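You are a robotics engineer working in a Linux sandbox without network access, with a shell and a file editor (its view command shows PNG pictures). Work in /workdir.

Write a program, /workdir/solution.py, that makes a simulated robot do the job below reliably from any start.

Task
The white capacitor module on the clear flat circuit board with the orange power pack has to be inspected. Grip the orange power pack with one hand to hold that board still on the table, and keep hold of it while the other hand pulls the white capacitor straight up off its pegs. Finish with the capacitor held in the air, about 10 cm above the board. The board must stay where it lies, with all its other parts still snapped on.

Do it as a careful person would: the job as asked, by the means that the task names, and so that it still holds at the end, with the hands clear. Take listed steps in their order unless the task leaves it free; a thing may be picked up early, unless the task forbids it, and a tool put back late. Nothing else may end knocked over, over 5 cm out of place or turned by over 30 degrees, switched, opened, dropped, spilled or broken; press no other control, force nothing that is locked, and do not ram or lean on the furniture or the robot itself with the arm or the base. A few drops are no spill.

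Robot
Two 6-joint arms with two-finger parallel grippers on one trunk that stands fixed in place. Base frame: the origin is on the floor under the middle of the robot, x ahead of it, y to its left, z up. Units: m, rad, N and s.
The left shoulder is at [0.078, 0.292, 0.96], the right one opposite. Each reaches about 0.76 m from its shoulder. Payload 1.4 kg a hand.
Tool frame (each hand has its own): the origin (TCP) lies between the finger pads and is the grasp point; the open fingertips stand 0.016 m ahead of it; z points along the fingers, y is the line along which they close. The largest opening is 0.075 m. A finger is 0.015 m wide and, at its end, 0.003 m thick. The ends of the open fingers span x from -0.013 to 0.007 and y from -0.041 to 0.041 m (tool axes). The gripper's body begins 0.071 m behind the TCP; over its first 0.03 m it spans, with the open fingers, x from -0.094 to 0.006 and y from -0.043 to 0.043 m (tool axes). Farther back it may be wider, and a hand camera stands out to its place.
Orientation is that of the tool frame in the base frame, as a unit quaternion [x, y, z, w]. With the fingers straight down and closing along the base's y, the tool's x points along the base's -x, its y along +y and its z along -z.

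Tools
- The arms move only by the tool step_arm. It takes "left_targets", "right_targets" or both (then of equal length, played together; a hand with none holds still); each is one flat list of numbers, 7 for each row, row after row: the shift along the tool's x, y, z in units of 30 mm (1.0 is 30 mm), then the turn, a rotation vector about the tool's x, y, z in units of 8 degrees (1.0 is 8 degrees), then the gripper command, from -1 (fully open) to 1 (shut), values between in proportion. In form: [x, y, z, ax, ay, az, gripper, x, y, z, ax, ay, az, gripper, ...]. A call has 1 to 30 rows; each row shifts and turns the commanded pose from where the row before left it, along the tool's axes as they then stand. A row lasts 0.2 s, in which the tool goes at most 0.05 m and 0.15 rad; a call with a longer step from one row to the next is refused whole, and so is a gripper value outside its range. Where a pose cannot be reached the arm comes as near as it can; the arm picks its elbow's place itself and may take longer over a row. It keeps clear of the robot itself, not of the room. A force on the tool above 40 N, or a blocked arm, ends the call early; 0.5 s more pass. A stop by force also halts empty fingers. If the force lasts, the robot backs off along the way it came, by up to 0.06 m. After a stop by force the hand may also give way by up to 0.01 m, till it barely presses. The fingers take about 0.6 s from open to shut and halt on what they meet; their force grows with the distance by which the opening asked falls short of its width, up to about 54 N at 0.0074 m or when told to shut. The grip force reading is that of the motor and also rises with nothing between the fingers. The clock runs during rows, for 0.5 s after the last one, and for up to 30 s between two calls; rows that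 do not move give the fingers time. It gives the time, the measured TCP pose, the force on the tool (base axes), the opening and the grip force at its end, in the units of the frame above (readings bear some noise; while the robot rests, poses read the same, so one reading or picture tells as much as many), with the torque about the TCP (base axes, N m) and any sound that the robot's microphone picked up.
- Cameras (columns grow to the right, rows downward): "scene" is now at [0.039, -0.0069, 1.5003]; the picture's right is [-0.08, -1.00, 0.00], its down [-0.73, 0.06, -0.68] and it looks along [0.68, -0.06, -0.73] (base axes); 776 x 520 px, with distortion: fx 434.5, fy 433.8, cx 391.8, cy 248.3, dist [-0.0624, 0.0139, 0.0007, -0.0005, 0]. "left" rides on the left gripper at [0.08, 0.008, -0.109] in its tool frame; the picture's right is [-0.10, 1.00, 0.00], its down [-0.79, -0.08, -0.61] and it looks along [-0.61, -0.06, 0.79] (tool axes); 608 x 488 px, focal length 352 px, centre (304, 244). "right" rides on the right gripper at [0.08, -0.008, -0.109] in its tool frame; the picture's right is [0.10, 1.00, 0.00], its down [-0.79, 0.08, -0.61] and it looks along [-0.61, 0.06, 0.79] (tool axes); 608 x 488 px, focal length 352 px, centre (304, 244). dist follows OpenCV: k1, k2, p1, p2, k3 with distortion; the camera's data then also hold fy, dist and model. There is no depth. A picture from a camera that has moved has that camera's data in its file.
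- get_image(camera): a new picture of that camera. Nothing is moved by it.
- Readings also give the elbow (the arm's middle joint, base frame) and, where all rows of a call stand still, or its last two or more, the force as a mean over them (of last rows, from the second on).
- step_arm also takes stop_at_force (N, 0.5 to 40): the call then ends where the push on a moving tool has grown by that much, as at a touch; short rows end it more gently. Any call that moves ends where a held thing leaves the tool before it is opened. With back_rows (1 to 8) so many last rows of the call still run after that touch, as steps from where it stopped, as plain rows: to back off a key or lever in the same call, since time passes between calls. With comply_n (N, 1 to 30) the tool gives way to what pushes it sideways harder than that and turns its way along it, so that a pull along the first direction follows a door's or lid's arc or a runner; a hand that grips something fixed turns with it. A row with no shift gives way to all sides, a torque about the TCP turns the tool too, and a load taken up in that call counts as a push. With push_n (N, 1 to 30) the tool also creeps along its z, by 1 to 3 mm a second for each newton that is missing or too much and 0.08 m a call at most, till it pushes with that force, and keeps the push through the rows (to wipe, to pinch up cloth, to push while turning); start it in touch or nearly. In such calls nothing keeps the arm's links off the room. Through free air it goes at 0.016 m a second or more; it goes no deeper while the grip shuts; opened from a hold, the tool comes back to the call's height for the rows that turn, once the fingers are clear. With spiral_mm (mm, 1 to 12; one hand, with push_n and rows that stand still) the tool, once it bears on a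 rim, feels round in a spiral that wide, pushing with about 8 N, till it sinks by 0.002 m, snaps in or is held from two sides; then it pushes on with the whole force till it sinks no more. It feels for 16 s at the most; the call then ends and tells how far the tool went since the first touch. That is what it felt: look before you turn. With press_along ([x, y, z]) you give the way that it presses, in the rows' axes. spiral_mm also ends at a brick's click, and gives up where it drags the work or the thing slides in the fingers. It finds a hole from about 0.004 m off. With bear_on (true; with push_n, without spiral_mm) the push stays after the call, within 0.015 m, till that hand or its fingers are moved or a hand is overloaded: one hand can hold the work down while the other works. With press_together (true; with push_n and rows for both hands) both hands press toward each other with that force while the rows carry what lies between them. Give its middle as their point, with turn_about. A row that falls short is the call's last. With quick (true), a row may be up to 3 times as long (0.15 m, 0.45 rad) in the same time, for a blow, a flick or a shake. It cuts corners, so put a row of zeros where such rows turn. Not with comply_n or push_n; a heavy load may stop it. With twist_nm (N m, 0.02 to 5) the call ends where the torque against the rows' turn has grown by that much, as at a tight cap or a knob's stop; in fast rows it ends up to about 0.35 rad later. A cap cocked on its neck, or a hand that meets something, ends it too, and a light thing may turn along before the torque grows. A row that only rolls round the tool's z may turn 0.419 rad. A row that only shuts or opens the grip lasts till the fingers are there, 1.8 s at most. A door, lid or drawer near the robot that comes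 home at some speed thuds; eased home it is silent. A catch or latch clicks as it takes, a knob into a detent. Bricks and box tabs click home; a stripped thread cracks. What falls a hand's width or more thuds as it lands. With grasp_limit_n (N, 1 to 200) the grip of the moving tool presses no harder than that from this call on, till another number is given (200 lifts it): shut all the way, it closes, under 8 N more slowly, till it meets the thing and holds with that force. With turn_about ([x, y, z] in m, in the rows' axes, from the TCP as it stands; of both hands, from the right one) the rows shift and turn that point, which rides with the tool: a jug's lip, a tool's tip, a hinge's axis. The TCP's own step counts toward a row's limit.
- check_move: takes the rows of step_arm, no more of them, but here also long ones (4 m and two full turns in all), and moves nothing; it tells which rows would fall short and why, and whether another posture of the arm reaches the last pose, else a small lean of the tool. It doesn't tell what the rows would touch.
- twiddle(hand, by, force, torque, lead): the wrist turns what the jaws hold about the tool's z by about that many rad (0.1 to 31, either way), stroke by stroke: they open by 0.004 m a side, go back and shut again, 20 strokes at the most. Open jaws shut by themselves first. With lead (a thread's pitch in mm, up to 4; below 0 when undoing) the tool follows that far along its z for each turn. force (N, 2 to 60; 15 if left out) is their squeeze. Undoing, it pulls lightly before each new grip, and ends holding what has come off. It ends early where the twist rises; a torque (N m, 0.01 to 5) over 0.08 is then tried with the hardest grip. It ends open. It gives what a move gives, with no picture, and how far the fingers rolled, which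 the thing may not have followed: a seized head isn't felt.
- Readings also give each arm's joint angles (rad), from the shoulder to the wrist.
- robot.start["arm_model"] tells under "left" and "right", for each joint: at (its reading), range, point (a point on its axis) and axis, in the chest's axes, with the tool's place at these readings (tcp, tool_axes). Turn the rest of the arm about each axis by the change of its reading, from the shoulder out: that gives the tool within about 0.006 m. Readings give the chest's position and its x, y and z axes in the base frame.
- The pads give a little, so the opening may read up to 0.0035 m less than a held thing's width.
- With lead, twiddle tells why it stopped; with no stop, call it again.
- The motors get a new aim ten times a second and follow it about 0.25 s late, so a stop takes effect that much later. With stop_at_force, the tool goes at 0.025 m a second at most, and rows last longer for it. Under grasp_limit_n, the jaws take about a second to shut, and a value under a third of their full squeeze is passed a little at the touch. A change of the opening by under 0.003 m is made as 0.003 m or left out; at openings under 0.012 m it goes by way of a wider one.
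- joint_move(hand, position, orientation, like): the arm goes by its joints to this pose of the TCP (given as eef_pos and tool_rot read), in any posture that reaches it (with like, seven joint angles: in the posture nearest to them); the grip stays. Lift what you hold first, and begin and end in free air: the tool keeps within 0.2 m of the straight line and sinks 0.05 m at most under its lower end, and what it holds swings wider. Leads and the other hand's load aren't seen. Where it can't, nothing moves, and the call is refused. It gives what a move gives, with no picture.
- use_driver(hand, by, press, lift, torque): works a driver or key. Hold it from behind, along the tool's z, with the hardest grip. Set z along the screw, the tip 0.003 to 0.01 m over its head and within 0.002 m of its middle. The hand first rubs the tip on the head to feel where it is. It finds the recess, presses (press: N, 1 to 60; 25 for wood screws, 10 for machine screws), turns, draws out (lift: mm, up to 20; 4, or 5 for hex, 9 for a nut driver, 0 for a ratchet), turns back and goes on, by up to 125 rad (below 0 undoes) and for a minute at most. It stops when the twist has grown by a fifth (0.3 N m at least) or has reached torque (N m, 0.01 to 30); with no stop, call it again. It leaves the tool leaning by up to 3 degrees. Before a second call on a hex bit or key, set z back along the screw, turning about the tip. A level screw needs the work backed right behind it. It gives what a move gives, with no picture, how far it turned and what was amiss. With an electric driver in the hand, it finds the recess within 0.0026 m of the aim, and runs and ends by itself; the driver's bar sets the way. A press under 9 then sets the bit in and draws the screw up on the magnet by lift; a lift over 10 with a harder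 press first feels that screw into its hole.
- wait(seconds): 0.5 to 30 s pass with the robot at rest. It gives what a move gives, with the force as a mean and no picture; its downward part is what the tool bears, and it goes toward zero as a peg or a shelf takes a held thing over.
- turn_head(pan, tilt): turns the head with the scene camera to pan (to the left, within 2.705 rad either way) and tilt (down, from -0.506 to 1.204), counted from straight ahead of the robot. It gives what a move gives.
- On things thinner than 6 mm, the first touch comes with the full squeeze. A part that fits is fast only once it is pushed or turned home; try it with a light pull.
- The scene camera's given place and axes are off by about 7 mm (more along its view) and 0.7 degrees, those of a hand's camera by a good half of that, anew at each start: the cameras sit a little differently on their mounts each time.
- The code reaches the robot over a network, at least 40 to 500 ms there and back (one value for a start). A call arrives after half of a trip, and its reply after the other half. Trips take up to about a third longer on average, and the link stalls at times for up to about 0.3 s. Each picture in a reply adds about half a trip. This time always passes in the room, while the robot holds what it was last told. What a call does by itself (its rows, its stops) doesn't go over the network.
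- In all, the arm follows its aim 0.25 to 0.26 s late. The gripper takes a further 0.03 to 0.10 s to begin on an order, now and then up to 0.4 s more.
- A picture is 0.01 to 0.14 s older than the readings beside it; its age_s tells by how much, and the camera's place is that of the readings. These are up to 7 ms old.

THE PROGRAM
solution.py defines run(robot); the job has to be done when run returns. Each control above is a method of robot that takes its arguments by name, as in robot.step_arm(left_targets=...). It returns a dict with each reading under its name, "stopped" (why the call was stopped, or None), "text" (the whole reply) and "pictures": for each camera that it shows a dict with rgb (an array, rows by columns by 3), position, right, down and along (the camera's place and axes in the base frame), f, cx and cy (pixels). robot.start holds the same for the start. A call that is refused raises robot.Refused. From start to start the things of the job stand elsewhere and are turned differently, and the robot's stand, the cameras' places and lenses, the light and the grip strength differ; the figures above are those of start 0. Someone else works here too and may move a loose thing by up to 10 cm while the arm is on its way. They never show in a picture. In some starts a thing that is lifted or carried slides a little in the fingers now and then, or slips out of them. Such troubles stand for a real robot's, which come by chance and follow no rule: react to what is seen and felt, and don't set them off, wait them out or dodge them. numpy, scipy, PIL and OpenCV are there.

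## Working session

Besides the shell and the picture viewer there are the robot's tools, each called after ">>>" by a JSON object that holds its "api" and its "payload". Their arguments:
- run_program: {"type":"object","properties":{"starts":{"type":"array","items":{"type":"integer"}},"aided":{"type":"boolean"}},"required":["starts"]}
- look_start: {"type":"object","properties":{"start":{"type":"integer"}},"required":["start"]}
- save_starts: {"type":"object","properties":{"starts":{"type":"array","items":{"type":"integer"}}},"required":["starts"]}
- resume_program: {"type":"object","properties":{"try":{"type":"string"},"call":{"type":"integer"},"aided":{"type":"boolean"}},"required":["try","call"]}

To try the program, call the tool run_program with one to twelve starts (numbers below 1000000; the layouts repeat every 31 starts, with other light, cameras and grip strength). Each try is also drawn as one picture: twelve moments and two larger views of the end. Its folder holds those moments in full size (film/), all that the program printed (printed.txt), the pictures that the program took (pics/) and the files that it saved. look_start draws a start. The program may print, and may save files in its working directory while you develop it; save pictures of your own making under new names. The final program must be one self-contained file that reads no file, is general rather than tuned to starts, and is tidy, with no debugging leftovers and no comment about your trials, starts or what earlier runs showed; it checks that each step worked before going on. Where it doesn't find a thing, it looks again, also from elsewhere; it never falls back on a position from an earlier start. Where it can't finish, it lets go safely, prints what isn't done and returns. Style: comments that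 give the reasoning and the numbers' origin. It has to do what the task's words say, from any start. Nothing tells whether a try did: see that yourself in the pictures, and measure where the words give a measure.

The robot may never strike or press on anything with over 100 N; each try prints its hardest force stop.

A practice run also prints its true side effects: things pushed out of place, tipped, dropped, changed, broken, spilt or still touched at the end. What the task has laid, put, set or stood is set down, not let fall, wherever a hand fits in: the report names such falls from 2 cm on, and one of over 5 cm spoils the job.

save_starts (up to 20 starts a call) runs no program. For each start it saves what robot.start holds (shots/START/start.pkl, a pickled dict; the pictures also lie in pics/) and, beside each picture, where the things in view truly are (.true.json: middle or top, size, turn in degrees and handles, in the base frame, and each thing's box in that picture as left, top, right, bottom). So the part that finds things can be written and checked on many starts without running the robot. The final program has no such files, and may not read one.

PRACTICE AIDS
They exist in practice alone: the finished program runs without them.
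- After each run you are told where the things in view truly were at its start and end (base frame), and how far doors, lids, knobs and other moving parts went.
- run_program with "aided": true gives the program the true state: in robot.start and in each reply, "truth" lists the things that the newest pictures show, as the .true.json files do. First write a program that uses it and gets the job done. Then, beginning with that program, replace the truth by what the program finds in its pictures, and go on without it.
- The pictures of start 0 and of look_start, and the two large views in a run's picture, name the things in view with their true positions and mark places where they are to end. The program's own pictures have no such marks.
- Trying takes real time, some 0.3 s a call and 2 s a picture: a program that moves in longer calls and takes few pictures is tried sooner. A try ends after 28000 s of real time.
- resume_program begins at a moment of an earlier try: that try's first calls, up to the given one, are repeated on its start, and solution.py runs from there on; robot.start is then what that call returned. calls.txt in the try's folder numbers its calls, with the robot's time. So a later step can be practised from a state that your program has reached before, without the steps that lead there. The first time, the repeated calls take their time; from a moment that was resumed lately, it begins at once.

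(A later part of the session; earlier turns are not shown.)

View /workdir/runs/050_start103/film.png

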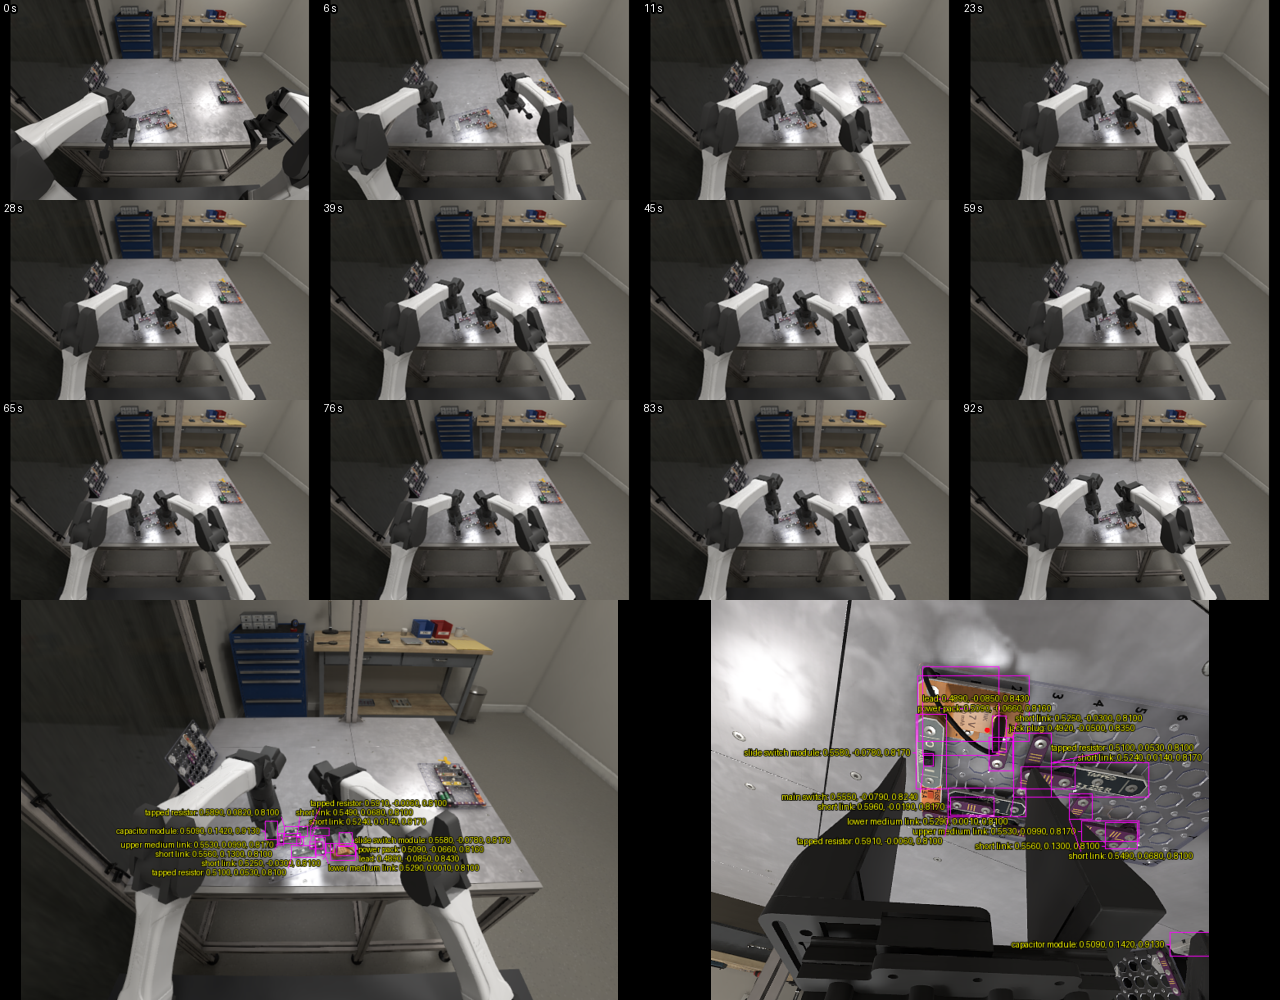

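>>> {"api": "run_program", "payload": {"starts": [112,113,114,115,116,117,118,119,120,121,122,123]}}

```text
start 112: the program ran to its end; ended at 65 s after 70 calls; force stops 0; side effects: none; picture: runs/051_start112/film.png
truly, at the start (base frame, m): power pack middle [0.508, -0.016, 0.816], turned 20.0 degrees; capacitor module middle [0.506, 0.192, 0.81], turned 20.0 degrees; tapped resistor middle [0.509, 0.104, 0.81], turned 20.0 degrees; upper medium link middle [0.552, 0.149, 0.817], turned 20.0 degrees; short link middle [0.556, 0.18, 0.81], turned 20.0 degrees; short link middle [0.548, 0.118, 0.81], turned 20.0 degrees; short link middle [0.523, 0.064, 0.817], turned 20.0 degrees; circuit board middle [0.54, 0.1, 0.804], turned 20.0 degrees; jack plug middle [0.491, 0.0, 0.835], turned 20.0 degrees; lower medium link middle [0.528, 0.051, 0.81], turned 20.0 degrees; tapped resistor middle [0.588, 0.132, 0.81], turned 20.0 degrees; short link middle [0.524, 0.02, 0.81], turned 20.0 degrees; lead middle [0.488, -0.035, 0.843]; short link middle [0.602, 0.093, 0.817], turned 20.0 degrees; tapped resistor middle [0.59, 0.044, 0.81], turned 20.0 degrees; short link middle [0.595, 0.031, 0.817], turned 20.0 degrees
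truly, at the end (base frame, m): power pack middle [0.509, -0.017, 0.816], turned 20.0 degrees; capacitor module middle [0.509, 0.192, 0.913], turned 20.0 degrees; lead middle [0.489, -0.036, 0.843]; jack plug middle [0.491, 0.0, 0.835], turned 20.0 degrees; main switch middle [0.555, -0.029, 0.824], slid to 0.0 (shut 0.0, open 0.006); short link middle [0.525, 0.019, 0.81], turned 20.0 degrees; slide switch module middle [0.558, -0.028, 0.817], turned 20.0 degrees; lower medium link middle [0.529, 0.051, 0.81], turned 20.0 degrees; short link middle [0.524, 0.064, 0.817], turned 20.0 degrees; upper medium link middle [0.552, 0.149, 0.817], turned 20.0 degrees; short link middle [0.556, 0.18, 0.81], turned 20.0 degrees; short link middle [0.549, 0.118, 0.81], turned 20.0 degrees; tapped resistor middle [0.509, 0.103, 0.81], turned 20.0 degrees; short link middle [0.596, 0.03, 0.817], turned 20.0 degrees; tapped resistor middle [0.591, 0.043, 0.81], turned 20.0 degrees; tapped resistor middle [0.588, 0.132, 0.81], turned 20.0 degrees
truly, parts that move: main switch slides from 0 (shut) to 6 (open) mm: 0 at the start, 0 to 0 on the way, 0 at the end
The capacitor is held 10 cm above the board.

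start 113: the program ran to its end; ended at 102 s after 87 calls; force stops 0; side effects: none; picture: runs/051_start113/film.png
truly, at the start (base frame, m): power pack middle [0.558, -0.016, 0.816], turned 20.0 degrees; capacitor module middle [0.556, 0.192, 0.81], turned 20.0 degrees; lead middle [0.538, -0.035, 0.843]; jack plug middle [0.541, 0.0, 0.835], turned 20.0 degrees; tapped resistor middle [0.559, 0.104, 0.81], turned 20.0 degrees; short link middle [0.573, 0.064, 0.817], turned 20.0 degrees; short link middle [0.574, 0.02, 0.81], turned 20.0 degrees; main switch middle [0.604, -0.029, 0.824], slid to 0.0 (shut 0.0, open 0.006); lower medium link middle [0.578, 0.051, 0.81], turned 20.0 degrees; slide switch module middle [0.607, -0.028, 0.817], turned 20.0 degrees; circuit board middle [0.59, 0.1, 0.804], turned 20.0 degrees; upper medium link middle [0.602, 0.149, 0.817], turned 20.0 degrees; short link middle [0.598, 0.118, 0.81], turned 20.0 degrees; short link middle [0.606, 0.18, 0.81], turned 20.0 degrees; tapped resistor middle [0.638, 0.132, 0.81], turned 20.0 degrees; short link middle [0.645, 0.031, 0.817], turned 20.0 degrees
truly, at the end (base frame, m): power pack middle [0.56, -0.015, 0.816], turned 20.0 degrees; capacitor module middle [0.558, 0.193, 0.909], turned 20.0 degrees; lead middle [0.54, -0.034, 0.843]; jack plug middle [0.543, 0.001, 0.835], turned 20.0 degrees; main switch middle [0.606, -0.028, 0.824], slid to 0.0 (shut 0.0, open 0.006); short link middle [0.576, 0.021, 0.81], turned 20.0 degrees; slide switch module middle [0.609, -0.027, 0.817], turned 20.0 degrees; lower medium link middle [0.58, 0.052, 0.81], turned 20.0 degrees; short link middle [0.575, 0.065, 0.817], turned 20.0 degrees; upper medium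 link middle [0.603, 0.15, 0.817], turned 20.0 degrees; short link middle [0.607, 0.182, 0.81], turned 20.0 degrees; short link middle [0.6, 0.119, 0.81], turned 20.0 degrees; tapped resistor middle [0.561, 0.105, 0.81], turned 20.0 degrees; short link middle [0.647, 0.032, 0.817], turned 20.0 degrees; tapped resistor middle [0.639, 0.134, 0.81], turned 20.0 degrees; tapped resistor middle [0.642, 0.045, 0.81], turned 20.0 degrees
truly, parts that move: main switch slides from 0 (shut) to 6 (open) mm: 0 at the start, 0 to 0 on the way, 0 at the end
The capacitor is held 10 cm above the board.

start 114: the program ran to its end; ended at 88 s after 73 calls; force stops 0; side effects: none; picture: runs/051_start114/film.png
truly, at the start (base frame, m): power pack middle [0.558, -0.066, 0.816], turned 20.0 degrees; capacitor module middle [0.556, 0.142, 0.81], turned 20.0 degrees; tapped resistor middle [0.559, 0.054, 0.81], turned 20.0 degrees; jack plug middle [0.541, -0.05, 0.835], turned 20.0 degrees; short link middle [0.573, 0.014, 0.817], turned 20.0 degrees; upper medium link middle [0.602, 0.099, 0.817], turned 20.0 degrees; short link middle [0.606, 0.13, 0.81], turned 20.0 degrees; short link middle [0.598, 0.068, 0.81], turned 20.0 degrees; circuit board middle [0.59, 0.05, 0.804], turned 20.0 degrees; lead middle [0.538, -0.085, 0.843]; lower medium link middle [0.578, 0.001, 0.81], turned 20.0 degrees; short link middle [0.574, -0.03, 0.81], turned 20.0 degrees; tapped resistor middle [0.638, 0.082, 0.81], turned 20.0 degrees; short link middle [0.652, 0.043, 0.817], turned 20.0 degrees; main switch middle [0.604, -0.079, 0.824], slid to 0.0 (shut 0.0, open 0.006); tapped resistor middle [0.64, -0.006, 0.81], turned 20.0 degrees
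truly, at the end (base frame, m): power pack middle [0.559, -0.065, 0.816], turned 20.0 degrees; capacitor module middle [0.556, 0.142, 0.909], turned 20.0 degrees; lead middle [0.538, -0.084, 0.843]; jack plug middle [0.541, -0.049, 0.835], turned 20.0 degrees; main switch middle [0.605, -0.078, 0.824], slid to 0.0 (shut 0.0, open 0.006); short link middle [0.575, -0.029, 0.81], turned 20.0 degrees; slide switch module middle [0.607, -0.077, 0.817], turned 20.0 degrees; lower medium link middle [0.579, 0.002, 0.81], turned 20.0 degrees; upper medium link middle [0.603, 0.1, 0.817], turned 20.0 degrees; short link middle [0.574, 0.015, 0.817], turned 20.0 degrees; short link middle [0.606, 0.131, 0.81], turned 20.0 degrees; short link middle [0.599, 0.069, 0.81], turned 20.0 degrees; tapped resistor middle [0.56, 0.055, 0.81], turned 20.0 degrees; short link middle [0.646, -0.018, 0.817], turned 20.0 degrees; tapped resistor middle [0.639, 0.083, 0.81], turned 20.0 degrees; circuit board middle [0.591, 0.051, 0.804], turned 20.0 degrees
truly, parts that move: main switch slides from 0 (shut) to 6 (open) mm: 0 at the start, 0 to 0 on the way, 0 at the end
The capacitor is held 10 cm above the board.

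start 115: the program ran to its end; ended at 72 s after 78 calls; force stops 0; side effects: none; picture: runs/051_start115/film.png
truly, at the start (base frame, m): power pack middle [0.558, -0.066, 0.816], turned 20.0 degrees; capacitor module middle [0.556, 0.142, 0.81], turned 20.0 degrees; tapped resistor middle [0.559, 0.054, 0.81], turned 20.0 degrees; jack plug middle [0.541, -0.05, 0.835], turned 20.0 degrees; short link middle [0.573, 0.014, 0.817], turned 20.0 degrees; lead middle [0.538, -0.085, 0.843]; upper medium link middle [0.602, 0.099, 0.817], turned 20.0 degrees; circuit board middle [0.59, 0.05, 0.804], turned 20.0 degrees; short link middle [0.598, 0.068, 0.81], turned 20.0 degrees; short link middle [0.606, 0.13, 0.81], turned 20.0 degrees; lower medium link middle [0.578, 0.001, 0.81], turned 20.0 degrees; short link middle [0.574, -0.03, 0.81], turned 20.0 degrees; tapped resistor middle [0.638, 0.082, 0.81], turned 20.0 degrees; short link middle [0.652, 0.043, 0.817], turned 20.0 degrees; main switch middle [0.604, -0.079, 0.824], slid to 0.0 (shut 0.0, open 0.006); tapped resistor middle [0.64, -0.006, 0.81], turned 20.0 degrees
truly, at the end (base frame, m): power pack middle [0.56, -0.067, 0.816], turned 20.0 degrees; capacitor module middle [0.561, 0.14, 0.913], turned 20.0 degrees; lead middle [0.539, -0.086, 0.843]; jack plug middle [0.542, -0.05, 0.835], turned 20.0 degrees; main switch middle [0.606, -0.079, 0.824], slid to 0.0 (shut 0.0, open 0.006); short link middle [0.576, -0.031, 0.81], turned 20.0 degrees; slide switch module middle [0.608, -0.078, 0.817], turned 20.0 degrees; lower medium link middle [0.579, 0.001, 0.81], turned 20.0 degrees; short link middle [0.575, 0.014, 0.817], turned 20.0 degrees; upper medium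 link middle [0.603, 0.099, 0.817], turned 20.0 degrees; short link middle [0.607, 0.13, 0.81], turned 20.0 degrees; short link middle [0.6, 0.068, 0.81], turned 20.0 degrees; tapped resistor middle [0.56, 0.053, 0.81], turned 20.0 degrees; short link middle [0.646, -0.02, 0.817], turned 20.0 degrees; tapped resistor middle [0.639, 0.082, 0.81], turned 20.0 degrees; tapped resistor middle [0.642, -0.006, 0.81], turned 20.0 degrees
truly, parts that move: main switch slides from 0 (shut) to 6 (open) mm: 0 at the start, 0 to 0 on the way, 0 at the end
The capacitor is held 10 cm above the board.

start 116: the program ran to its end; ended at 66 s after 72 calls; force stops 0; side effects: none; picture: runs/051_start116/film.png
truly, at the start (base frame, m): power pack middle [0.508, -0.066, 0.816], turned 20.0 degrees; capacitor module middle [0.506, 0.142, 0.81], turned 20.0 degrees; tapped resistor middle [0.509, 0.054, 0.81], turned 20.0 degrees; upper medium link middle [0.552, 0.099, 0.817], turned 20.0 degrees; short link middle [0.556, 0.13, 0.81], turned 20.0 degrees; short link middle [0.523, 0.014, 0.817], turned 20.0 degrees; short link middle [0.548, 0.068, 0.81], turned 20.0 degrees; circuit board middle [0.54, 0.05, 0.804], turned 20.0 degrees; lower medium link middle [0.528, 0.001, 0.81], turned 20.0 degrees; lead middle [0.488, -0.085, 0.843]; short link middle [0.524, -0.03, 0.81], turned 20.0 degrees; tapped resistor middle [0.588, 0.082, 0.81], turned 20.0 degrees; short link middle [0.602, 0.043, 0.817], turned 20.0 degrees; tapped resistor middle [0.59, -0.006, 0.81], turned 20.0 degrees; short link middle [0.595, -0.019, 0.817], turned 20.0 degrees; slide switch module middle [0.557, -0.078, 0.817], turned 20.0 degrees
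truly, at the end (base frame, m): power pack middle [0.508, -0.066, 0.816], turned 20.0 degrees; capacitor module middle [0.507, 0.141, 0.912], turned 20.0 degrees; lead middle [0.488, -0.085, 0.843]; jack plug middle [0.491, -0.05, 0.835], turned 20.0 degrees; main switch middle [0.554, -0.079, 0.824], slid to 0.0 (shut 0.0, open 0.006); short link middle [0.524, -0.03, 0.81], turned 20.0 degrees; slide switch module middle [0.557, -0.078, 0.817], turned 20.0 degrees; upper medium link middle [0.552, 0.099, 0.817], turned 20.0 degrees; lower medium link middle [0.528, 0.001, 0.81], turned 20.0 degrees; short link middle [0.523, 0.014, 0.817], turned 20.0 degrees; short link middle [0.555, 0.13, 0.81], turned 20.0 degrees; short link middle [0.548, 0.068, 0.81], turned 20.0 degrees; tapped resistor middle [0.509, 0.054, 0.81], turned 20.0 degrees; short link middle [0.595, -0.019, 0.817], turned 20.0 degrees; tapped resistor middle [0.588, 0.083, 0.81], turned 20.0 degrees; tapped resistor middle [0.59, -0.006, 0.81], turned 20.0 degrees
truly, parts that move: main switch slides from 0 (shut) to 6 (open) mm: 0 at the start, 0 to 0 on the way, 0 at the end
The capacitor is held 10 cm above the board.

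start 117: the program ran to its end; ended at 76 s after 67 calls; force stops 0; side effects: none; picture: runs/051_start117/film.png
truly, at the start (base frame, m): power pack middle [0.508, -0.066, 0.816], turned 20.0 degrees; capacitor module middle [0.506, 0.142, 0.81], turned 20.0 degrees; lead middle [0.488, -0.085, 0.843]; jack plug middle [0.491, -0.05, 0.835], turned 20.0 degrees; short link middle [0.524, -0.03, 0.81], turned 20.0 degrees; main switch middle [0.554, -0.079, 0.824], slid to 0.0 (shut 0.0, open 0.006); tapped resistor middle [0.509, 0.054, 0.81], turned 20.0 degrees; slide switch module middle [0.557, -0.078, 0.817], turned 20.0 degrees; short link middle [0.523, 0.014, 0.817], turned 20.0 degrees; lower medium link middle [0.528, 0.001, 0.81], turned 20.0 degrees; upper medium link middle [0.552, 0.099, 0.817], turned 20.0 degrees; short link middle [0.556, 0.13, 0.81], turned 20.0 degrees; short link middle [0.548, 0.068, 0.81], turned 20.0 degrees; circuit board middle [0.54, 0.05, 0.804], turned 20.0 degrees; short link middle [0.595, -0.019, 0.817], turned 20.0 degrees; tapped resistor middle [0.59, -0.006, 0.81], turned 20.0 degrees
truly, at the end (base frame, m): power pack middle [0.509, -0.066, 0.816], turned 20.0 degrees; capacitor module middle [0.509, 0.141, 0.912], turned 20.0 degrees; lead middle [0.488, -0.085, 0.843]; jack plug middle [0.491, -0.05, 0.835], turned 20.0 degrees; main switch middle [0.555, -0.079, 0.824], slid to 0.0 (shut 0.0, open 0.006); short link middle [0.525, -0.03, 0.81], turned 20.0 degrees; slide switch module middle [0.558, -0.078, 0.817], turned 20.0 degrees; upper medium link middle [0.553, 0.099, 0.817], turned 20.0 degrees; lower medium link middle [0.529, 0.001, 0.81], turned 20.0 degrees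; short link middle [0.524, 0.014, 0.817], turned 20.0 degrees; short link middle [0.556, 0.13, 0.81], turned 20.0 degrees; short link middle [0.549, 0.068, 0.81], turned 20.0 degrees; tapped resistor middle [0.51, 0.054, 0.81], turned 20.0 degrees; short link middle [0.596, -0.019, 0.817], turned 20.0 degrees; tapped resistor middle [0.589, 0.082, 0.81], turned 20.0 degrees; tapped resistor middle [0.591, -0.006, 0.81], turned 20.0 degrees
truly, parts that move: main switch slides from 0 (shut) to 6 (open) mm: 0 at the start, 0 to 0 on the way, 0 at the end
The capacitor is held 10 cm above the board.

start 118: the program ran to its end; ended at 73 s after 73 calls; force stops 0; side effects: none; picture: runs/051_start118/film.png
truly, at the start (base frame, m): power pack middle [0.508, -0.116, 0.816], turned 20.0 degrees; capacitor module middle [0.506, 0.092, 0.81], turned 20.0 degrees; tapped resistor middle [0.509, 0.004, 0.81], turned 20.0 degrees; upper medium link middle [0.552, 0.049, 0.817], turned 20.0 degrees; short link middle [0.556, 0.08, 0.81], turned 20.0 degrees; short link middle [0.548, 0.018, 0.81], turned 20.0 degrees; short link middle [0.523, -0.036, 0.817], turned 20.0 degrees; circuit board middle [0.54, 0.0, 0.804], turned 20.0 degrees; jack plug middle [0.491, -0.1, 0.835], turned 20.0 degrees; lower medium link middle [0.528, -0.049, 0.81], turned 20.0 degrees; tapped resistor middle [0.588, 0.032, 0.81], turned 20.0 degrees; short link middle [0.524, -0.08, 0.81], turned 20.0 degrees; lead middle [0.488, -0.135, 0.843]; short link middle [0.602, -0.007, 0.817], turned 20.0 degrees; tapped resistor middle [0.59, -0.056, 0.81], turned 20.0 degrees; short link middle [0.595, -0.069, 0.817], turned 20.0 degrees
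truly, at the end (base frame, m): power pack middle [0.51, -0.117, 0.816], turned 20.0 degrees; capacitor module middle [0.509, 0.092, 0.911], turned 20.0 degrees; lead middle [0.489, -0.136, 0.843]; jack plug middle [0.492, -0.101, 0.835], turned 20.0 degrees; main switch middle [0.555, -0.13, 0.824], slid to 0.0 (shut 0.0, open 0.006); short link middle [0.526, -0.081, 0.81], turned 20.0 degrees; slide switch module middle [0.558, -0.129, 0.817], turned 20.0 degrees; upper medium link middle [0.553, 0.048, 0.817], turned 20.0 degrees; lower medium link middle [0.529, -0.05, 0.81], turned 20.0 degrees; short link middle [0.524, -0.037, 0.817], turned 20.0 degrees; short link middle [0.556, 0.079, 0.81], turned 20.0 degrees; short link middle [0.549, 0.017, 0.81], turned 20.0 degrees; tapped resistor middle [0.51, 0.003, 0.81], turned 20.0 degrees; short link middle [0.596, -0.07, 0.817], turned 20.0 degrees; tapped resistor middle [0.589, 0.031, 0.81], turned 20.0 degrees; tapped resistor middle [0.591, -0.057, 0.81], turned 20.0 degrees
truly, parts that move: main switch slides from 0 (shut) to 6 (open) mm: 0 at the start, 0 to 0 on the way, 0 at the end
The capacitor is held 10 cm above the board.

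start 119: the program ran to its end; ended at 72 s after 78 calls; force stops 0; side effects: none; picture: runs/051_start119/film.png
truly, at the start (base frame, m): power pack middle [0.558, -0.066, 0.816], turned 20.0 degrees; capacitor module middle [0.556, 0.142, 0.81], turned 20.0 degrees; tapped resistor middle [0.559, 0.054, 0.81], turned 20.0 degrees; short link middle [0.606, 0.13, 0.81], turned 20.0 degrees; upper medium link middle [0.602, 0.099, 0.817], turned 20.0 degrees; short link middle [0.598, 0.068, 0.81], turned 20.0 degrees; short link middle [0.573, 0.014, 0.817], turned 20.0 degrees; circuit board middle [0.59, 0.05, 0.804], turned 20.0 degrees; jack plug middle [0.541, -0.05, 0.835], turned 20.0 degrees; lower medium link middle [0.578, 0.001, 0.81], turned 20.0 degrees; tapped resistor middle [0.638, 0.082, 0.81], turned 20.0 degrees; short link middle [0.574, -0.03, 0.81], turned 20.0 degrees; lead middle [0.538, -0.085, 0.843]; short link middle [0.652, 0.043, 0.817], turned 20.0 degrees; tapped resistor middle [0.64, -0.006, 0.81], turned 20.0 degrees; short link middle [0.645, -0.019, 0.817], turned 20.0 degrees
truly, at the end (base frame, m): power pack middle [0.558, -0.066, 0.816], turned 20.0 degrees; capacitor module middle [0.556, 0.142, 0.913], turned 20.0 degrees; lead middle [0.538, -0.085, 0.843]; jack plug middle [0.541, -0.049, 0.835], turned 20.0 degrees; main switch middle [0.604, -0.078, 0.824], slid to 0.0 (shut 0.0, open 0.006); short link middle [0.575, -0.03, 0.81], turned 20.0 degrees; slide switch module middle [0.607, -0.077, 0.817], turned 20.0 degrees; lower medium link middle [0.578, 0.002, 0.81], turned 20.0 degrees; short link middle [0.573, 0.015, 0.817], turned 20.0 degrees; upper medium link middle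 [0.602, 0.1, 0.817], turned 20.0 degrees; short link middle [0.606, 0.131, 0.81], turned 20.0 degrees; short link middle [0.599, 0.068, 0.81], turned 20.0 degrees; tapped resistor middle [0.559, 0.054, 0.81], turned 20.0 degrees; short link middle [0.645, -0.019, 0.817], turned 20.0 degrees; tapped resistor middle [0.638, 0.083, 0.81], turned 20.0 degrees; tapped resistor middle [0.64, -0.006, 0.81], turned 20.0 degrees
truly, parts that move: main switch slides from 0 (shut) to 6 (open) mm: 0 at the start, 0 to 0 on the way, 0 at the end
The capacitor is held 10 cm above the board.

start 120: the program ran to its end; ended at 108 s after 81 calls; force stops 0; side effects: none; picture: runs/051_start120/film.png
truly, at the start (base frame, m): power pack middle [0.508, -0.016, 0.816], turned 20.0 degrees; capacitor module middle [0.506, 0.192, 0.81], turned 20.0 degrees; tapped resistor middle [0.509, 0.104, 0.81], turned 20.0 degrees; upper medium link middle [0.552, 0.149, 0.817], turned 20.0 degrees; short link middle [0.556, 0.18, 0.81], turned 20.0 degrees; short link middle [0.548, 0.118, 0.81], turned 20.0 degrees; short link middle [0.523, 0.064, 0.817], turned 20.0 degrees; circuit board middle [0.54, 0.1, 0.804], turned 20.0 degrees; jack plug middle [0.491, 0.0, 0.835], turned 20.0 degrees; lower medium link middle [0.528, 0.051, 0.81], turned 20.0 degrees; tapped resistor middle [0.588, 0.132, 0.81], turned 20.0 degrees; short link middle [0.524, 0.02, 0.81], turned 20.0 degrees; lead middle [0.488, -0.035, 0.843]; short link middle [0.602, 0.093, 0.817], turned 20.0 degrees; tapped resistor middle [0.59, 0.044, 0.81], turned 20.0 degrees; short link middle [0.595, 0.031, 0.817], turned 20.0 degrees
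truly, at the end (base frame, m): power pack middle [0.509, -0.016, 0.816], turned 20.0 degrees; capacitor module middle [0.508, 0.193, 0.911], turned 20.0 degrees; lead middle [0.488, -0.035, 0.843]; jack plug middle [0.491, 0.0, 0.835], turned 20.0 degrees; main switch middle [0.555, -0.029, 0.824], slid to 0.0 (shut 0.0, open 0.006); short link middle [0.525, 0.02, 0.81], turned 20.0 degrees; slide switch module middle [0.557, -0.028, 0.817], turned 20.0 degrees; upper medium link middle [0.553, 0.149, 0.817], turned 20.0 degrees; short link middle [0.556, 0.18, 0.81], turned 20.0 degrees; lower medium link middle [0.529, 0.051, 0.81], turned 20.0 degrees; short link middle [0.524, 0.064, 0.817], turned 20.0 degrees; short link middle [0.549, 0.118, 0.81], turned 20.0 degrees; tapped resistor middle [0.51, 0.104, 0.81], turned 20.0 degrees; short link middle [0.596, 0.031, 0.817], turned 20.0 degrees; tapped resistor middle [0.588, 0.133, 0.81], turned 20.0 degrees; circuit board middle [0.541, 0.1, 0.804], turned 20.0 degrees
truly, parts that move: main switch slides from 0 (shut) to 6 (open) mm: 0 at the start, 0 to 0 on the way, 0 at the end
The capacitor is held 10 cm above the board.

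start 121: the program ran to its end; ended at 60 s after 69 calls; force stops 0; side effects: none; picture: runs/051_start121/film.png
truly, at the start (base frame, m): power pack middle [0.508, -0.066, 0.816], turned 20.0 degrees; capacitor module middle [0.506, 0.142, 0.81], turned 20.0 degrees; tapped resistor middle [0.509, 0.054, 0.81], turned 20.0 degrees; upper medium link middle [0.552, 0.099, 0.817], turned 20.0 degrees; short link middle [0.523, 0.014, 0.817], turned 20.0 degrees; short link middle [0.556, 0.13, 0.81], turned 20.0 degrees; jack plug middle [0.491, -0.05, 0.835], turned 20.0 degrees; short link middle [0.548, 0.068, 0.81], turned 20.0 degrees; circuit board middle [0.54, 0.05, 0.804], turned 20.0 degrees; lower medium link middle [0.528, 0.001, 0.81], turned 20.0 degrees; lead middle [0.488, -0.085, 0.843]; short link middle [0.524, -0.03, 0.81], turned 20.0 degrees; tapped resistor middle [0.588, 0.082, 0.81], turned 20.0 degrees; short link middle [0.602, 0.043, 0.817], turned 20.0 degrees; tapped resistor middle [0.59, -0.006, 0.81], turned 20.0 degrees; main switch middle [0.554, -0.079, 0.824], slid to 0.0 (shut 0.0, open 0.006)
truly, at the end (base frame, m): power pack middle [0.508, -0.066, 0.816], turned 20.0 degrees; capacitor module middle [0.509, 0.144, 0.913], turned 20.0 degrees; lead middle [0.488, -0.085, 0.843]; jack plug middle [0.491, -0.05, 0.835], turned 20.0 degrees; short link middle [0.524, -0.03, 0.81], turned 20.0 degrees; main switch middle [0.554, -0.079, 0.824], slid to 0.0 (shut 0.0, open 0.006); slide switch module middle [0.557, -0.078, 0.817], turned 20.0 degrees; upper medium link middle [0.552, 0.099, 0.817], turned 20.0 degrees; short link middle [0.555, 0.131, 0.81], turned 20.0 degrees; short link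 middle [0.523, 0.014, 0.817], turned 20.0 degrees; lower medium link middle [0.528, 0.001, 0.81], turned 20.0 degrees; short link middle [0.548, 0.068, 0.81], turned 20.0 degrees; tapped resistor middle [0.509, 0.054, 0.81], turned 20.0 degrees; tapped resistor middle [0.588, 0.083, 0.81], turned 20.0 degrees; short link middle [0.595, -0.019, 0.817], turned 20.0 degrees; circuit board middle [0.54, 0.05, 0.804], turned 20.0 degrees
truly, parts that move: main switch slides from 0 (shut) to 6 (open) mm: 0 at the start, 0 to 0 on the way, 0 at the end
The capacitor is held 10 cm above the board.

start 122: the program ran to its end; ended at 73 s after 77 calls; force stops 0; side effects: none; picture: runs/051_start122/film.png
truly, at the start (base frame, m): power pack middle [0.508, -0.066, 0.816], turned 20.0 degrees; capacitor module middle [0.506, 0.142, 0.81], turned 20.0 degrees; tapped resistor middle [0.509, 0.054, 0.81], turned 20.0 degrees; upper medium link middle [0.552, 0.099, 0.817], turned 20.0 degrees; short link middle [0.556, 0.13, 0.81], turned 20.0 degrees; short link middle [0.523, 0.014, 0.817], turned 20.0 degrees; jack plug middle [0.491, -0.05, 0.835], turned 20.0 degrees; short link middle [0.548, 0.068, 0.81], turned 20.0 degrees; circuit board middle [0.54, 0.05, 0.804], turned 20.0 degrees; lower medium link middle [0.528, 0.001, 0.81], turned 20.0 degrees; lead middle [0.488, -0.085, 0.843]; short link middle [0.524, -0.03, 0.81], turned 20.0 degrees; tapped resistor middle [0.588, 0.082, 0.81], turned 20.0 degrees; short link middle [0.602, 0.043, 0.817], turned 20.0 degrees; tapped resistor middle [0.59, -0.006, 0.81], turned 20.0 degrees; main switch middle [0.554, -0.079, 0.824], slid to 0.0 (shut 0.0, open 0.006)
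truly, at the end (base frame, m): power pack middle [0.509, -0.065, 0.816], turned 20.0 degrees; capacitor module middle [0.509, 0.143, 0.914], turned 20.0 degrees; lead middle [0.488, -0.083, 0.843]; jack plug middle [0.491, -0.048, 0.835], turned 20.0 degrees; main switch middle [0.554, -0.077, 0.824], slid to 0.0 (shut 0.0, open 0.006); short link middle [0.525, -0.029, 0.81], turned 20.0 degrees; slide switch module middle [0.557, -0.076, 0.817], turned 20.0 degrees; lower medium link middle [0.529, 0.003, 0.81], turned 20.0 degrees; short link middle [0.524, 0.016, 0.817], turned 20.0 degrees; upper medium link middle [0.553, 0.101, 0.817], turned 20.0 degrees; short link middle [0.557, 0.132, 0.81], turned 20.0 degrees; short link middle [0.549, 0.069, 0.81], turned 20.0 degrees; tapped resistor middle [0.51, 0.055, 0.81], turned 20.0 degrees; short link middle [0.596, -0.018, 0.817], turned 20.0 degrees; tapped resistor middle [0.591, -0.005, 0.81], turned 20.0 degrees; tapped resistor middle [0.589, 0.084, 0.81], turned 20.0 degrees
truly, parts that move: main switch slides from 0 (shut) to 6 (open) mm: 0 at the start, 0 to 0 on the way, 0 at the end
The capacitor is held 10 cm above the board.

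start 123: the program ran to its end; ended at 77 s after 73 calls; force stops 0; side effects: none; picture: runs/051_start123/film.png
truly, at the start (base frame, m): power pack middle [0.508, -0.116, 0.816], turned 20.0 degrees; capacitor module middle [0.506, 0.092, 0.81], turned 20.0 degrees; lead middle [0.488, -0.135, 0.843]; jack plug middle [0.491, -0.1, 0.835], turned 20.0 degrees; tapped resistor middle [0.509, 0.004, 0.81], turned 20.0 degrees; upper medium link middle [0.552, 0.049, 0.817], turned 20.0 degrees; short link middle [0.556, 0.08, 0.81], turned 20.0 degrees; short link middle [0.523, -0.036, 0.817], turned 20.0 degrees; short link middle [0.548, 0.018, 0.81], turned 20.0 degrees; circuit board middle [0.54, 0.0, 0.804], turned 20.0 degrees; short link middle [0.524, -0.08, 0.81], turned 20.0 degrees; main switch middle [0.554, -0.129, 0.824], slid to 0.0 (shut 0.0, open 0.006); lower medium link middle [0.528, -0.049, 0.81], turned 20.0 degrees; slide switch module middle [0.557, -0.128, 0.817], turned 20.0 degrees; tapped resistor middle [0.588, 0.032, 0.81], turned 20.0 degrees; short link middle [0.602, -0.007, 0.817], turned 20.0 degrees
truly, at the end (base frame, m): power pack middle [0.509, -0.116, 0.816], turned 20.0 degrees; capacitor module middle [0.508, 0.092, 0.912], turned 20.0 degrees; lead middle [0.489, -0.134, 0.843]; jack plug middle [0.492, -0.099, 0.835], turned 20.0 degrees; main switch middle [0.555, -0.128, 0.824], slid to 0.0 (shut 0.0, open 0.006); short link middle [0.526, -0.079, 0.81], turned 20.0 degrees; slide switch module middle [0.558, -0.127, 0.817], turned 20.0 degrees; upper medium link middle [0.553, 0.05, 0.817], turned 20.0 degrees; lower medium link middle [0.529, -0.048, 0.81], turned 20.0 degrees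; short link middle [0.524, -0.035, 0.817], turned 20.0 degrees; short link middle [0.557, 0.081, 0.81], turned 20.0 degrees; short link middle [0.55, 0.019, 0.81], turned 20.0 degrees; tapped resistor middle [0.51, 0.004, 0.81], turned 20.0 degrees; short link middle [0.596, -0.069, 0.817], turned 20.0 degrees; tapped resistor middle [0.589, 0.033, 0.81], turned 20.0 degrees; circuit board middle [0.541, 0.001, 0.804], turned 20.0 degrees
truly, parts that move: main switch slides from 0 (shut) to 6 (open) mm: 0 at the start, 0 to 0 on the way, 0 at the end
The capacitor is held 10 cm above the board.
```

>>> {"api": "run_program", "payload": {"starts": [124,125,126,127,128,129,130]}}

```text
start 124: the program ran to its end; ended at 63 s after 70 calls; force stops 0; side effects: none; picture: runs/052_start124/film.png
truly, at the start (base frame, m): power pack middle [0.508, -0.066, 0.816], turned 20.0 degrees; capacitor module middle [0.506, 0.142, 0.81], turned 20.0 degrees; tapped resistor middle [0.509, 0.054, 0.81], turned 20.0 degrees; upper medium link middle [0.552, 0.099, 0.817], turned 20.0 degrees; short link middle [0.556, 0.13, 0.81], turned 20.0 degrees; short link middle [0.523, 0.014, 0.817], turned 20.0 degrees; short link middle [0.548, 0.068, 0.81], turned 20.0 degrees; circuit board middle [0.54, 0.05, 0.804], turned 20.0 degrees; jack plug middle [0.491, -0.05, 0.835], turned 20.0 degrees; lower medium link middle [0.528, 0.001, 0.81], turned 20.0 degrees; lead middle [0.488, -0.085, 0.843]; short link middle [0.524, -0.03, 0.81], turned 20.0 degrees; tapped resistor middle [0.588, 0.082, 0.81], turned 20.0 degrees; short link middle [0.602, 0.043, 0.817], turned 20.0 degrees; tapped resistor middle [0.59, -0.006, 0.81], turned 20.0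 degrees; short link middle [0.595, -0.019, 0.817], turned 20.0 degrees
truly, at the end (base frame, m): power pack middle [0.508, -0.067, 0.816], turned 20.0 degrees; capacitor module middle [0.51, 0.143, 0.914], turned 20.0 degrees; lead middle [0.488, -0.086, 0.843]; jack plug middle [0.49, -0.05, 0.835], turned 20.0 degrees; short link middle [0.524, -0.031, 0.81], turned 20.0 degrees; main switch middle [0.554, -0.079, 0.824], slid to 0.0 (shut 0.0, open 0.006); slide switch module middle [0.557, -0.078, 0.817], turned 20.0 degrees; upper medium link middle [0.551, 0.099, 0.817], turned 20.0 degrees; short link middle [0.523, 0.014, 0.817], turned 20.0 degrees; lower medium link middle [0.528, 0.0, 0.81], turned 20.0 degrees; short link middle [0.555, 0.13, 0.81], turned 20.0 degrees; short link middle [0.548, 0.067, 0.81], turned 20.0 degrees; tapped resistor middle [0.509, 0.053, 0.81], turned 20.0 degrees; short link middle [0.595, -0.02, 0.817], turned 20.0 degrees; tapped resistor middle [0.587, 0.082, 0.81], turned 20.0 degrees; tapped resistor middle [0.59, -0.007, 0.81], turned 20.0 degrees
truly, parts that move: main switch slides from 0 (shut) to 6 (open) mm: 0 at the start, 0 to 0 on the way, 0 at the end
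The capacitor is held 10 cm above the board.

start 125: the program ran to its end; ended at 63 s after 67 calls; force stops 0; side effects: none; picture: runs/052_start125/film.png
truly, at the start (base frame, m): power pack middle [0.508, -0.016, 0.816], turned 20.0 degrees; capacitor module middle [0.506, 0.192, 0.81], turned 20.0 degrees; tapped resistor middle [0.509, 0.104, 0.81], turned 20.0 degrees; upper medium link middle [0.552, 0.149, 0.817], turned 20.0 degrees; short link middle [0.556, 0.18, 0.81], turned 20.0 degrees; short link middle [0.548, 0.118, 0.81], turned 20.0 degrees; short link middle [0.523, 0.064, 0.817], turned 20.0 degrees; circuit board middle [0.54, 0.1, 0.804], turned 20.0 degrees; jack plug middle [0.491, 0.0, 0.835], turned 20.0 degrees; lower medium link middle [0.528, 0.051, 0.81], turned 20.0 degrees; tapped resistor middle [0.588, 0.132, 0.81], turned 20.0 degrees; short link middle [0.524, 0.02, 0.81], turned 20.0 degrees; lead middle [0.488, -0.035, 0.843]; short link middle [0.602, 0.093, 0.817], turned 20.0 degrees; tapped resistor middle [0.59, 0.044, 0.81], turned 20.0 degrees; short link middle [0.595, 0.031, 0.817], turned 20.0 degrees
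truly, at the end (base frame, m): power pack middle [0.512, -0.02, 0.816], turned 21.0 degrees; capacitor module middle [0.509, 0.192, 0.911], turned 20.0 degrees; jack plug middle [0.493, -0.004, 0.835], turned 18.0 degrees; lead middle [0.489, -0.038, 0.843]; short link middle [0.527, 0.016, 0.81], turned 21.0 degrees; main switch middle [0.557, -0.032, 0.824], slid to 0.0 (shut 0.0, open 0.006); short link middle [0.525, 0.061, 0.817], turned 21.0 degrees; lower medium link middle [0.53, 0.048, 0.81], turned 21.0 degrees; slide switch module middle [0.56, -0.031, 0.817], turned 21.0 degrees; upper medium link middle [0.552, 0.146, 0.817], turned 21.0 degrees; short link middle [0.556, 0.177, 0.81], turned 21.0 degrees; short link middle [0.549, 0.115, 0.81], turned 21.0 degrees; tapped resistor middle [0.51, 0.1, 0.81], turned 21.0 degrees; short link middle [0.598, 0.028, 0.817], turned 21.0 degrees; tapped resistor middle [0.589, 0.13, 0.81], turned 21.0 degrees; tapped resistor middle [0.592, 0.041, 0.81], turned 21.0 degrees
truly, parts that move: main switch slides from 0 (shut) to 6 (open) mm: 0 at the start, 0 to 0 on the way, 0 at the end
The capacitor is held 10 cm above the board.

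start 126: the program ran to its end; ended at 69 s after 71 calls; force stops 0; side effects: none; picture: runs/052_start126/film.png
truly, at the start (base frame, m): power pack middle [0.508, -0.066, 0.816], turned 20.0 degrees; capacitor module middle [0.506, 0.142, 0.81], turned 20.0 degrees; tapped resistor middle [0.509, 0.054, 0.81], turned 20.0 degrees; upper medium link middle [0.552, 0.099, 0.817], turned 20.0 degrees; short link middle [0.556, 0.13, 0.81], turned 20.0 degrees; short link middle [0.523, 0.014, 0.817], turned 20.0 degrees; short link middle [0.548, 0.068, 0.81], turned 20.0 degrees; jack plug middle [0.491, -0.05, 0.835], turned 20.0 degrees; circuit board middle [0.54, 0.05, 0.804], turned 20.0 degrees; lower medium link middle [0.528, 0.001, 0.81], turned 20.0 degrees; lead middle [0.488, -0.085, 0.843]; short link middle [0.524, -0.03, 0.81], turned 20.0 degrees; tapped resistor middle [0.588, 0.082, 0.81], turned 20.0 degrees; short link middle [0.602, 0.043, 0.817], turned 20.0 degrees; tapped resistor middle [0.59, -0.006, 0.81], turned 20.0 degrees; main switch middle [0.554, -0.079, 0.824], slid to 0.0 (shut 0.0, open 0.006)
truly, at the end (base frame, m): power pack middle [0.509, -0.066, 0.816], turned 20.0 degrees; capacitor module middle [0.509, 0.138, 0.915], turned 20.0 degrees; lead middle [0.489, -0.085, 0.843]; jack plug middle [0.492, -0.05, 0.835], turned 20.0 degrees; short link middle [0.525, -0.03, 0.81], turned 20.0 degrees; main switch middle [0.555, -0.079, 0.824], slid to 0.0 (shut 0.0, open 0.006); slide switch module middle [0.558, -0.078, 0.817], turned 20.0 degrees; short link middle [0.524, 0.014, 0.817], turned 20.0 degrees; lower medium link middle [0.529, 0.001, 0.81], turned 20.0 degrees; upper medium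 link middle [0.553, 0.099, 0.817], turned 20.0 degrees; short link middle [0.556, 0.13, 0.81], turned 20.0 degrees; short link middle [0.549, 0.068, 0.81], turned 20.0 degrees; tapped resistor middle [0.51, 0.054, 0.81], turned 20.0 degrees; short link middle [0.596, -0.019, 0.817], turned 20.0 degrees; tapped resistor middle [0.589, 0.082, 0.81], turned 20.0 degrees; tapped resistor middle [0.591, -0.006, 0.81], turned 20.0 degrees
truly, parts that move: main switch slides from 0 (shut) to 6 (open) mm: 0 at the start, 0 to 0 on the way, 0 at the end
The capacitor is held 10 cm above the board.

start 127: the program ran to its end; ended at 72 s after 69 calls; force stops 0; side effects: none; picture: runs/052_start127/film.png
truly, at the start (base frame, m): power pack middle [0.508, -0.066, 0.816], turned 20.0 degrees; capacitor module middle [0.506, 0.142, 0.81], turned 20.0 degrees; lead middle [0.488, -0.085, 0.843]; jack plug middle [0.491, -0.05, 0.835], turned 20.0 degrees; short link middle [0.524, -0.03, 0.81], turned 20.0 degrees; main switch middle [0.554, -0.079, 0.824], slid to 0.0 (shut 0.0, open 0.006); slide switch module middle [0.557, -0.078, 0.817], turned 20.0 degrees; tapped resistor middle [0.509, 0.054, 0.81], turned 20.0 degrees; short link middle [0.523, 0.014, 0.817], turned 20.0 degrees; lower medium link middle [0.528, 0.001, 0.81], turned 20.0 degrees; upper medium link middle [0.552, 0.099, 0.817], turned 20.0 degrees; short link middle [0.556, 0.13, 0.81], turned 20.0 degrees; short link middle [0.548, 0.068, 0.81], turned 20.0 degrees; circuit board middle [0.54, 0.05, 0.804], turned 20.0 degrees; short link middle [0.595, -0.019, 0.817], turned 20.0 degrees; tapped resistor middle [0.59, -0.006, 0.81], turned 20.0 degrees
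truly, at the end (base frame, m): power pack middle [0.509, -0.067, 0.816], turned 20.0 degrees; capacitor module middle [0.507, 0.141, 0.914], turned 20.0 degrees; lead middle [0.488, -0.086, 0.843]; jack plug middle [0.491, -0.05, 0.835], turned 20.0 degrees; main switch middle [0.554, -0.079, 0.824], slid to 0.0 (shut 0.0, open 0.006); short link middle [0.525, -0.03, 0.81], turned 20.0 degrees; slide switch module middle [0.557, -0.078, 0.817], turned 20.0 degrees; lower medium link middle [0.528, 0.001, 0.81], turned 20.0 degrees; upper medium link middle [0.552, 0.099, 0.817], turned 20.0 degrees; short link middle [0.523, 0.014, 0.817], turned 20.0 degrees; short link middle [0.555, 0.13, 0.81], turned 20.0 degrees; short link middle [0.548, 0.068, 0.81], turned 20.0 degrees; tapped resistor middle [0.509, 0.053, 0.81], turned 20.0 degrees; short link middle [0.595, -0.019, 0.817], turned 20.0 degrees; tapped resistor middle [0.588, 0.082, 0.81], turned 20.0 degrees; tapped resistor middle [0.591, -0.006, 0.81], turned 20.0 degrees
truly, parts that move: main switch slides from 0 (shut) to 6 (open) mm: 0 at the start, 0 to 0 on the way, 0 at the end
The capacitor is held 10 cm above the board.

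start 128: the program ran to its end; ended at 76 s after 74 calls; force stops 0; side effects: none; picture: runs/052_start128/film.png
truly, at the start (base frame, m): power pack middle [0.508, -0.116, 0.816], turned 20.0 degrees; capacitor module middle [0.506, 0.092, 0.81], turned 20.0 degrees; tapped resistor middle [0.509, 0.004, 0.81], turned 20.0 degrees; jack plug middle [0.491, -0.1, 0.835], turned 20.0 degrees; short link middle [0.523, -0.036, 0.817], turned 20.0 degrees; upper medium link middle [0.552, 0.049, 0.817], turned 20.0 degrees; short link middle [0.556, 0.08, 0.81], turned 20.0 degrees; short link middle [0.548, 0.018, 0.81], turned 20.0 degrees; circuit board middle [0.54, 0.0, 0.804], turned 20.0 degrees; lower medium link middle [0.528, -0.049, 0.81], turned 20.0 degrees; lead middle [0.488, -0.135, 0.843]; short link middle [0.524, -0.08, 0.81], turned 20.0 degrees; tapped resistor middle [0.588, 0.032, 0.81], turned 20.0 degrees; short link middle [0.602, -0.007, 0.817], turned 20.0 degrees; tapped resistor middle [0.59, -0.056, 0.81], turned 20.0 degrees; slide switch module middle [0.557, -0.128, 0.817], turned 20.0 degrees
truly, at the end (base frame, m): power pack middle [0.51, -0.117, 0.816], turned 20.0 degrees; capacitor module middle [0.506, 0.092, 0.91], turned 20.0 degrees; lead middle [0.489, -0.136, 0.843]; jack plug middle [0.492, -0.1, 0.835], turned 20.0 degrees; main switch middle [0.555, -0.129, 0.824], slid to 0.0 (shut 0.0, open 0.006); short link middle [0.526, -0.081, 0.81], turned 20.0 degrees; slide switch module middle [0.558, -0.128, 0.817], turned 20.0 degrees; upper medium link middle [0.552, 0.049, 0.817], turned 20.0 degrees; short link middle [0.556, 0.08, 0.81], turned 20.0 degrees; lower medium link middle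 [0.529, -0.049, 0.81], turned 20.0 degrees; short link middle [0.524, -0.036, 0.817], turned 20.0 degrees; short link middle [0.549, 0.018, 0.81], turned 20.0 degrees; tapped resistor middle [0.51, 0.003, 0.81], turned 20.0 degrees; tapped resistor middle [0.588, 0.032, 0.81], turned 20.0 degrees; short link middle [0.596, -0.069, 0.817], turned 20.0 degrees; circuit board middle [0.541, 0.0, 0.804], turned 20.0 degrees
truly, parts that move: main switch slides from 0 (shut) to 6 (open) mm: 0 at the start, 0 to 0 on the way, 0 at the end
The capacitor is held 10 cm above the board.

start 129: the program ran to its end; ended at 67 s after 72 calls; force stops 0; side effects: none; picture: runs/052_start129/film.png
truly, at the start (base frame, m): power pack middle [0.508, -0.016, 0.816], turned 20.0 degrees; capacitor module middle [0.506, 0.192, 0.81], turned 20.0 degrees; lead middle [0.488, -0.035, 0.843]; jack plug middle [0.491, 0.0, 0.835], turned 20.0 degrees; tapped resistor middle [0.509, 0.104, 0.81], turned 20.0 degrees; short link middle [0.556, 0.18, 0.81], turned 20.0 degrees; upper medium link middle [0.552, 0.149, 0.817], turned 20.0 degrees; short link middle [0.548, 0.118, 0.81], turned 20.0 degrees; short link middle [0.523, 0.064, 0.817], turned 20.0 degrees; circuit board middle [0.54, 0.1, 0.804], turned 20.0 degrees; short link middle [0.524, 0.02, 0.81], turned 20.0 degrees; lower medium link middle [0.528, 0.051, 0.81], turned 20.0 degrees; main switch middle [0.554, -0.029, 0.824], slid to 0.0 (shut 0.0, open 0.006); tapped resistor middle [0.588, 0.132, 0.81], turned 20.0 degrees; slide switch module middle [0.557, -0.028, 0.817], turned 20.0 degrees; short link middle [0.602, 0.093, 0.817], turned 20.0 degrees
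truly, at the end (base frame, m): power pack middle [0.514, -0.024, 0.816], turned 22.0 degrees; capacitor module middle [0.508, 0.19, 0.912], turned 20.0 degrees; jack plug middle [0.495, -0.008, 0.835], turned 19.0 degrees; lead middle [0.492, -0.042, 0.843]; short link middle [0.529, 0.013, 0.81], turned 22.0 degrees; main switch middle [0.56, -0.035, 0.824], slid to 0.0 (shut 0.0, open 0.006); short link middle [0.526, 0.057, 0.817], turned 22.0 degrees; slide switch module middle [0.562, -0.034, 0.817], turned 22.0 degrees; lower medium link middle [0.532, 0.044, 0.81], turned 22.0 degrees; short link middle [0.556, 0.174, 0.81], turned 22.0 degrees; upper medium link middle [0.553, 0.143, 0.817], turned 22.0 degrees; tapped resistor middle [0.511, 0.096, 0.81], turned 22.0 degrees; short link middle [0.55, 0.112, 0.81], turned 22.0 degrees; short link middle [0.599, 0.026, 0.817], turned 22.0 degrees; tapped resistor middle [0.594, 0.039, 0.81], turned 22.0 degrees; tapped resistor middle [0.589, 0.127, 0.81], turned 22.0 degrees
truly, parts that move: main switch slides from 0 (shut) to 6 (open) mm: 0 at the start, 0 to 0 on the way, 0 at the end
The capacitor is held 10 cm above the board.

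start 130: the program ran to its end; ended at 65 s after 67 calls; force stops 0; side effects: none; picture: runs/052_start130/film.png
truly, at the start (base frame, m): power pack middle [0.508, -0.066, 0.816], turned 20.0 degrees; capacitor module middle [0.506, 0.142, 0.81], turned 20.0 degrees; lead middle [0.488, -0.085, 0.843]; jack plug middle [0.491, -0.05, 0.835], turned 20.0 degrees; tapped resistor middle [0.509, 0.054, 0.81], turned 20.0 degrees; short link middle [0.556, 0.13, 0.81], turned 20.0 degrees; upper medium link middle [0.552, 0.099, 0.817], turned 20.0 degrees; short link middle [0.524, -0.03, 0.81], turned 20.0 degrees; main switch middle [0.554, -0.079, 0.824], slid to 0.0 (shut 0.0, open 0.006); short link middle [0.548, 0.068, 0.81], turned 20.0 degrees; slide switch module middle [0.557, -0.078, 0.817], turned 20.0 degrees; short link middle [0.523, 0.014, 0.817], turned 20.0 degrees; circuit board middle [0.54, 0.05, 0.804], turned 20.0 degrees; lower medium link middle [0.528, 0.001, 0.81], turned 20.0 degrees; tapped resistor middle [0.588, 0.082, 0.81], turned 20.0 degrees; short link middle [0.602, 0.043, 0.817], turned 20.0 degrees
truly, at the end (base frame, m): power pack middle [0.515, -0.076, 0.816], turned 21.0 degrees; capacitor module middle [0.505, 0.139, 0.911], turned 20.0 degrees; jack plug middle [0.497, -0.06, 0.836], turned 17.0 degrees; lead middle [0.494, -0.095, 0.843]; short link middle [0.53, -0.04, 0.81], turned 21.0 degrees; main switch middle [0.561, -0.088, 0.824], slid to 0.0 (shut 0.0, open 0.006); short link middle [0.528, 0.005, 0.817], turned 21.0 degrees; lower medium link middle [0.533, -0.008, 0.81], turned 21.0 degrees; slide switch module middle [0.564, -0.087, 0.817], turned 21.0 degrees; short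 link middle [0.557, 0.122, 0.81], turned 21.0 degrees; upper medium link middle [0.554, 0.09, 0.817], turned 21.0 degrees; tapped resistor middle [0.513, 0.044, 0.81], turned 21.0 degrees; short link middle [0.552, 0.059, 0.81], turned 21.0 degrees; short link middle [0.601, -0.027, 0.817], turned 21.0 degrees; tapped resistor middle [0.595, -0.014, 0.81], turned 21.0 degrees; circuit board middle [0.544, 0.041, 0.804], turned 21.0 degrees
truly, parts that move: main switch slides from 0 (shut) to 6 (open) mm: 0 at the start, 0 to 0 on the way, 0 at the end
The capacitor is held 10 cm above the board.
```

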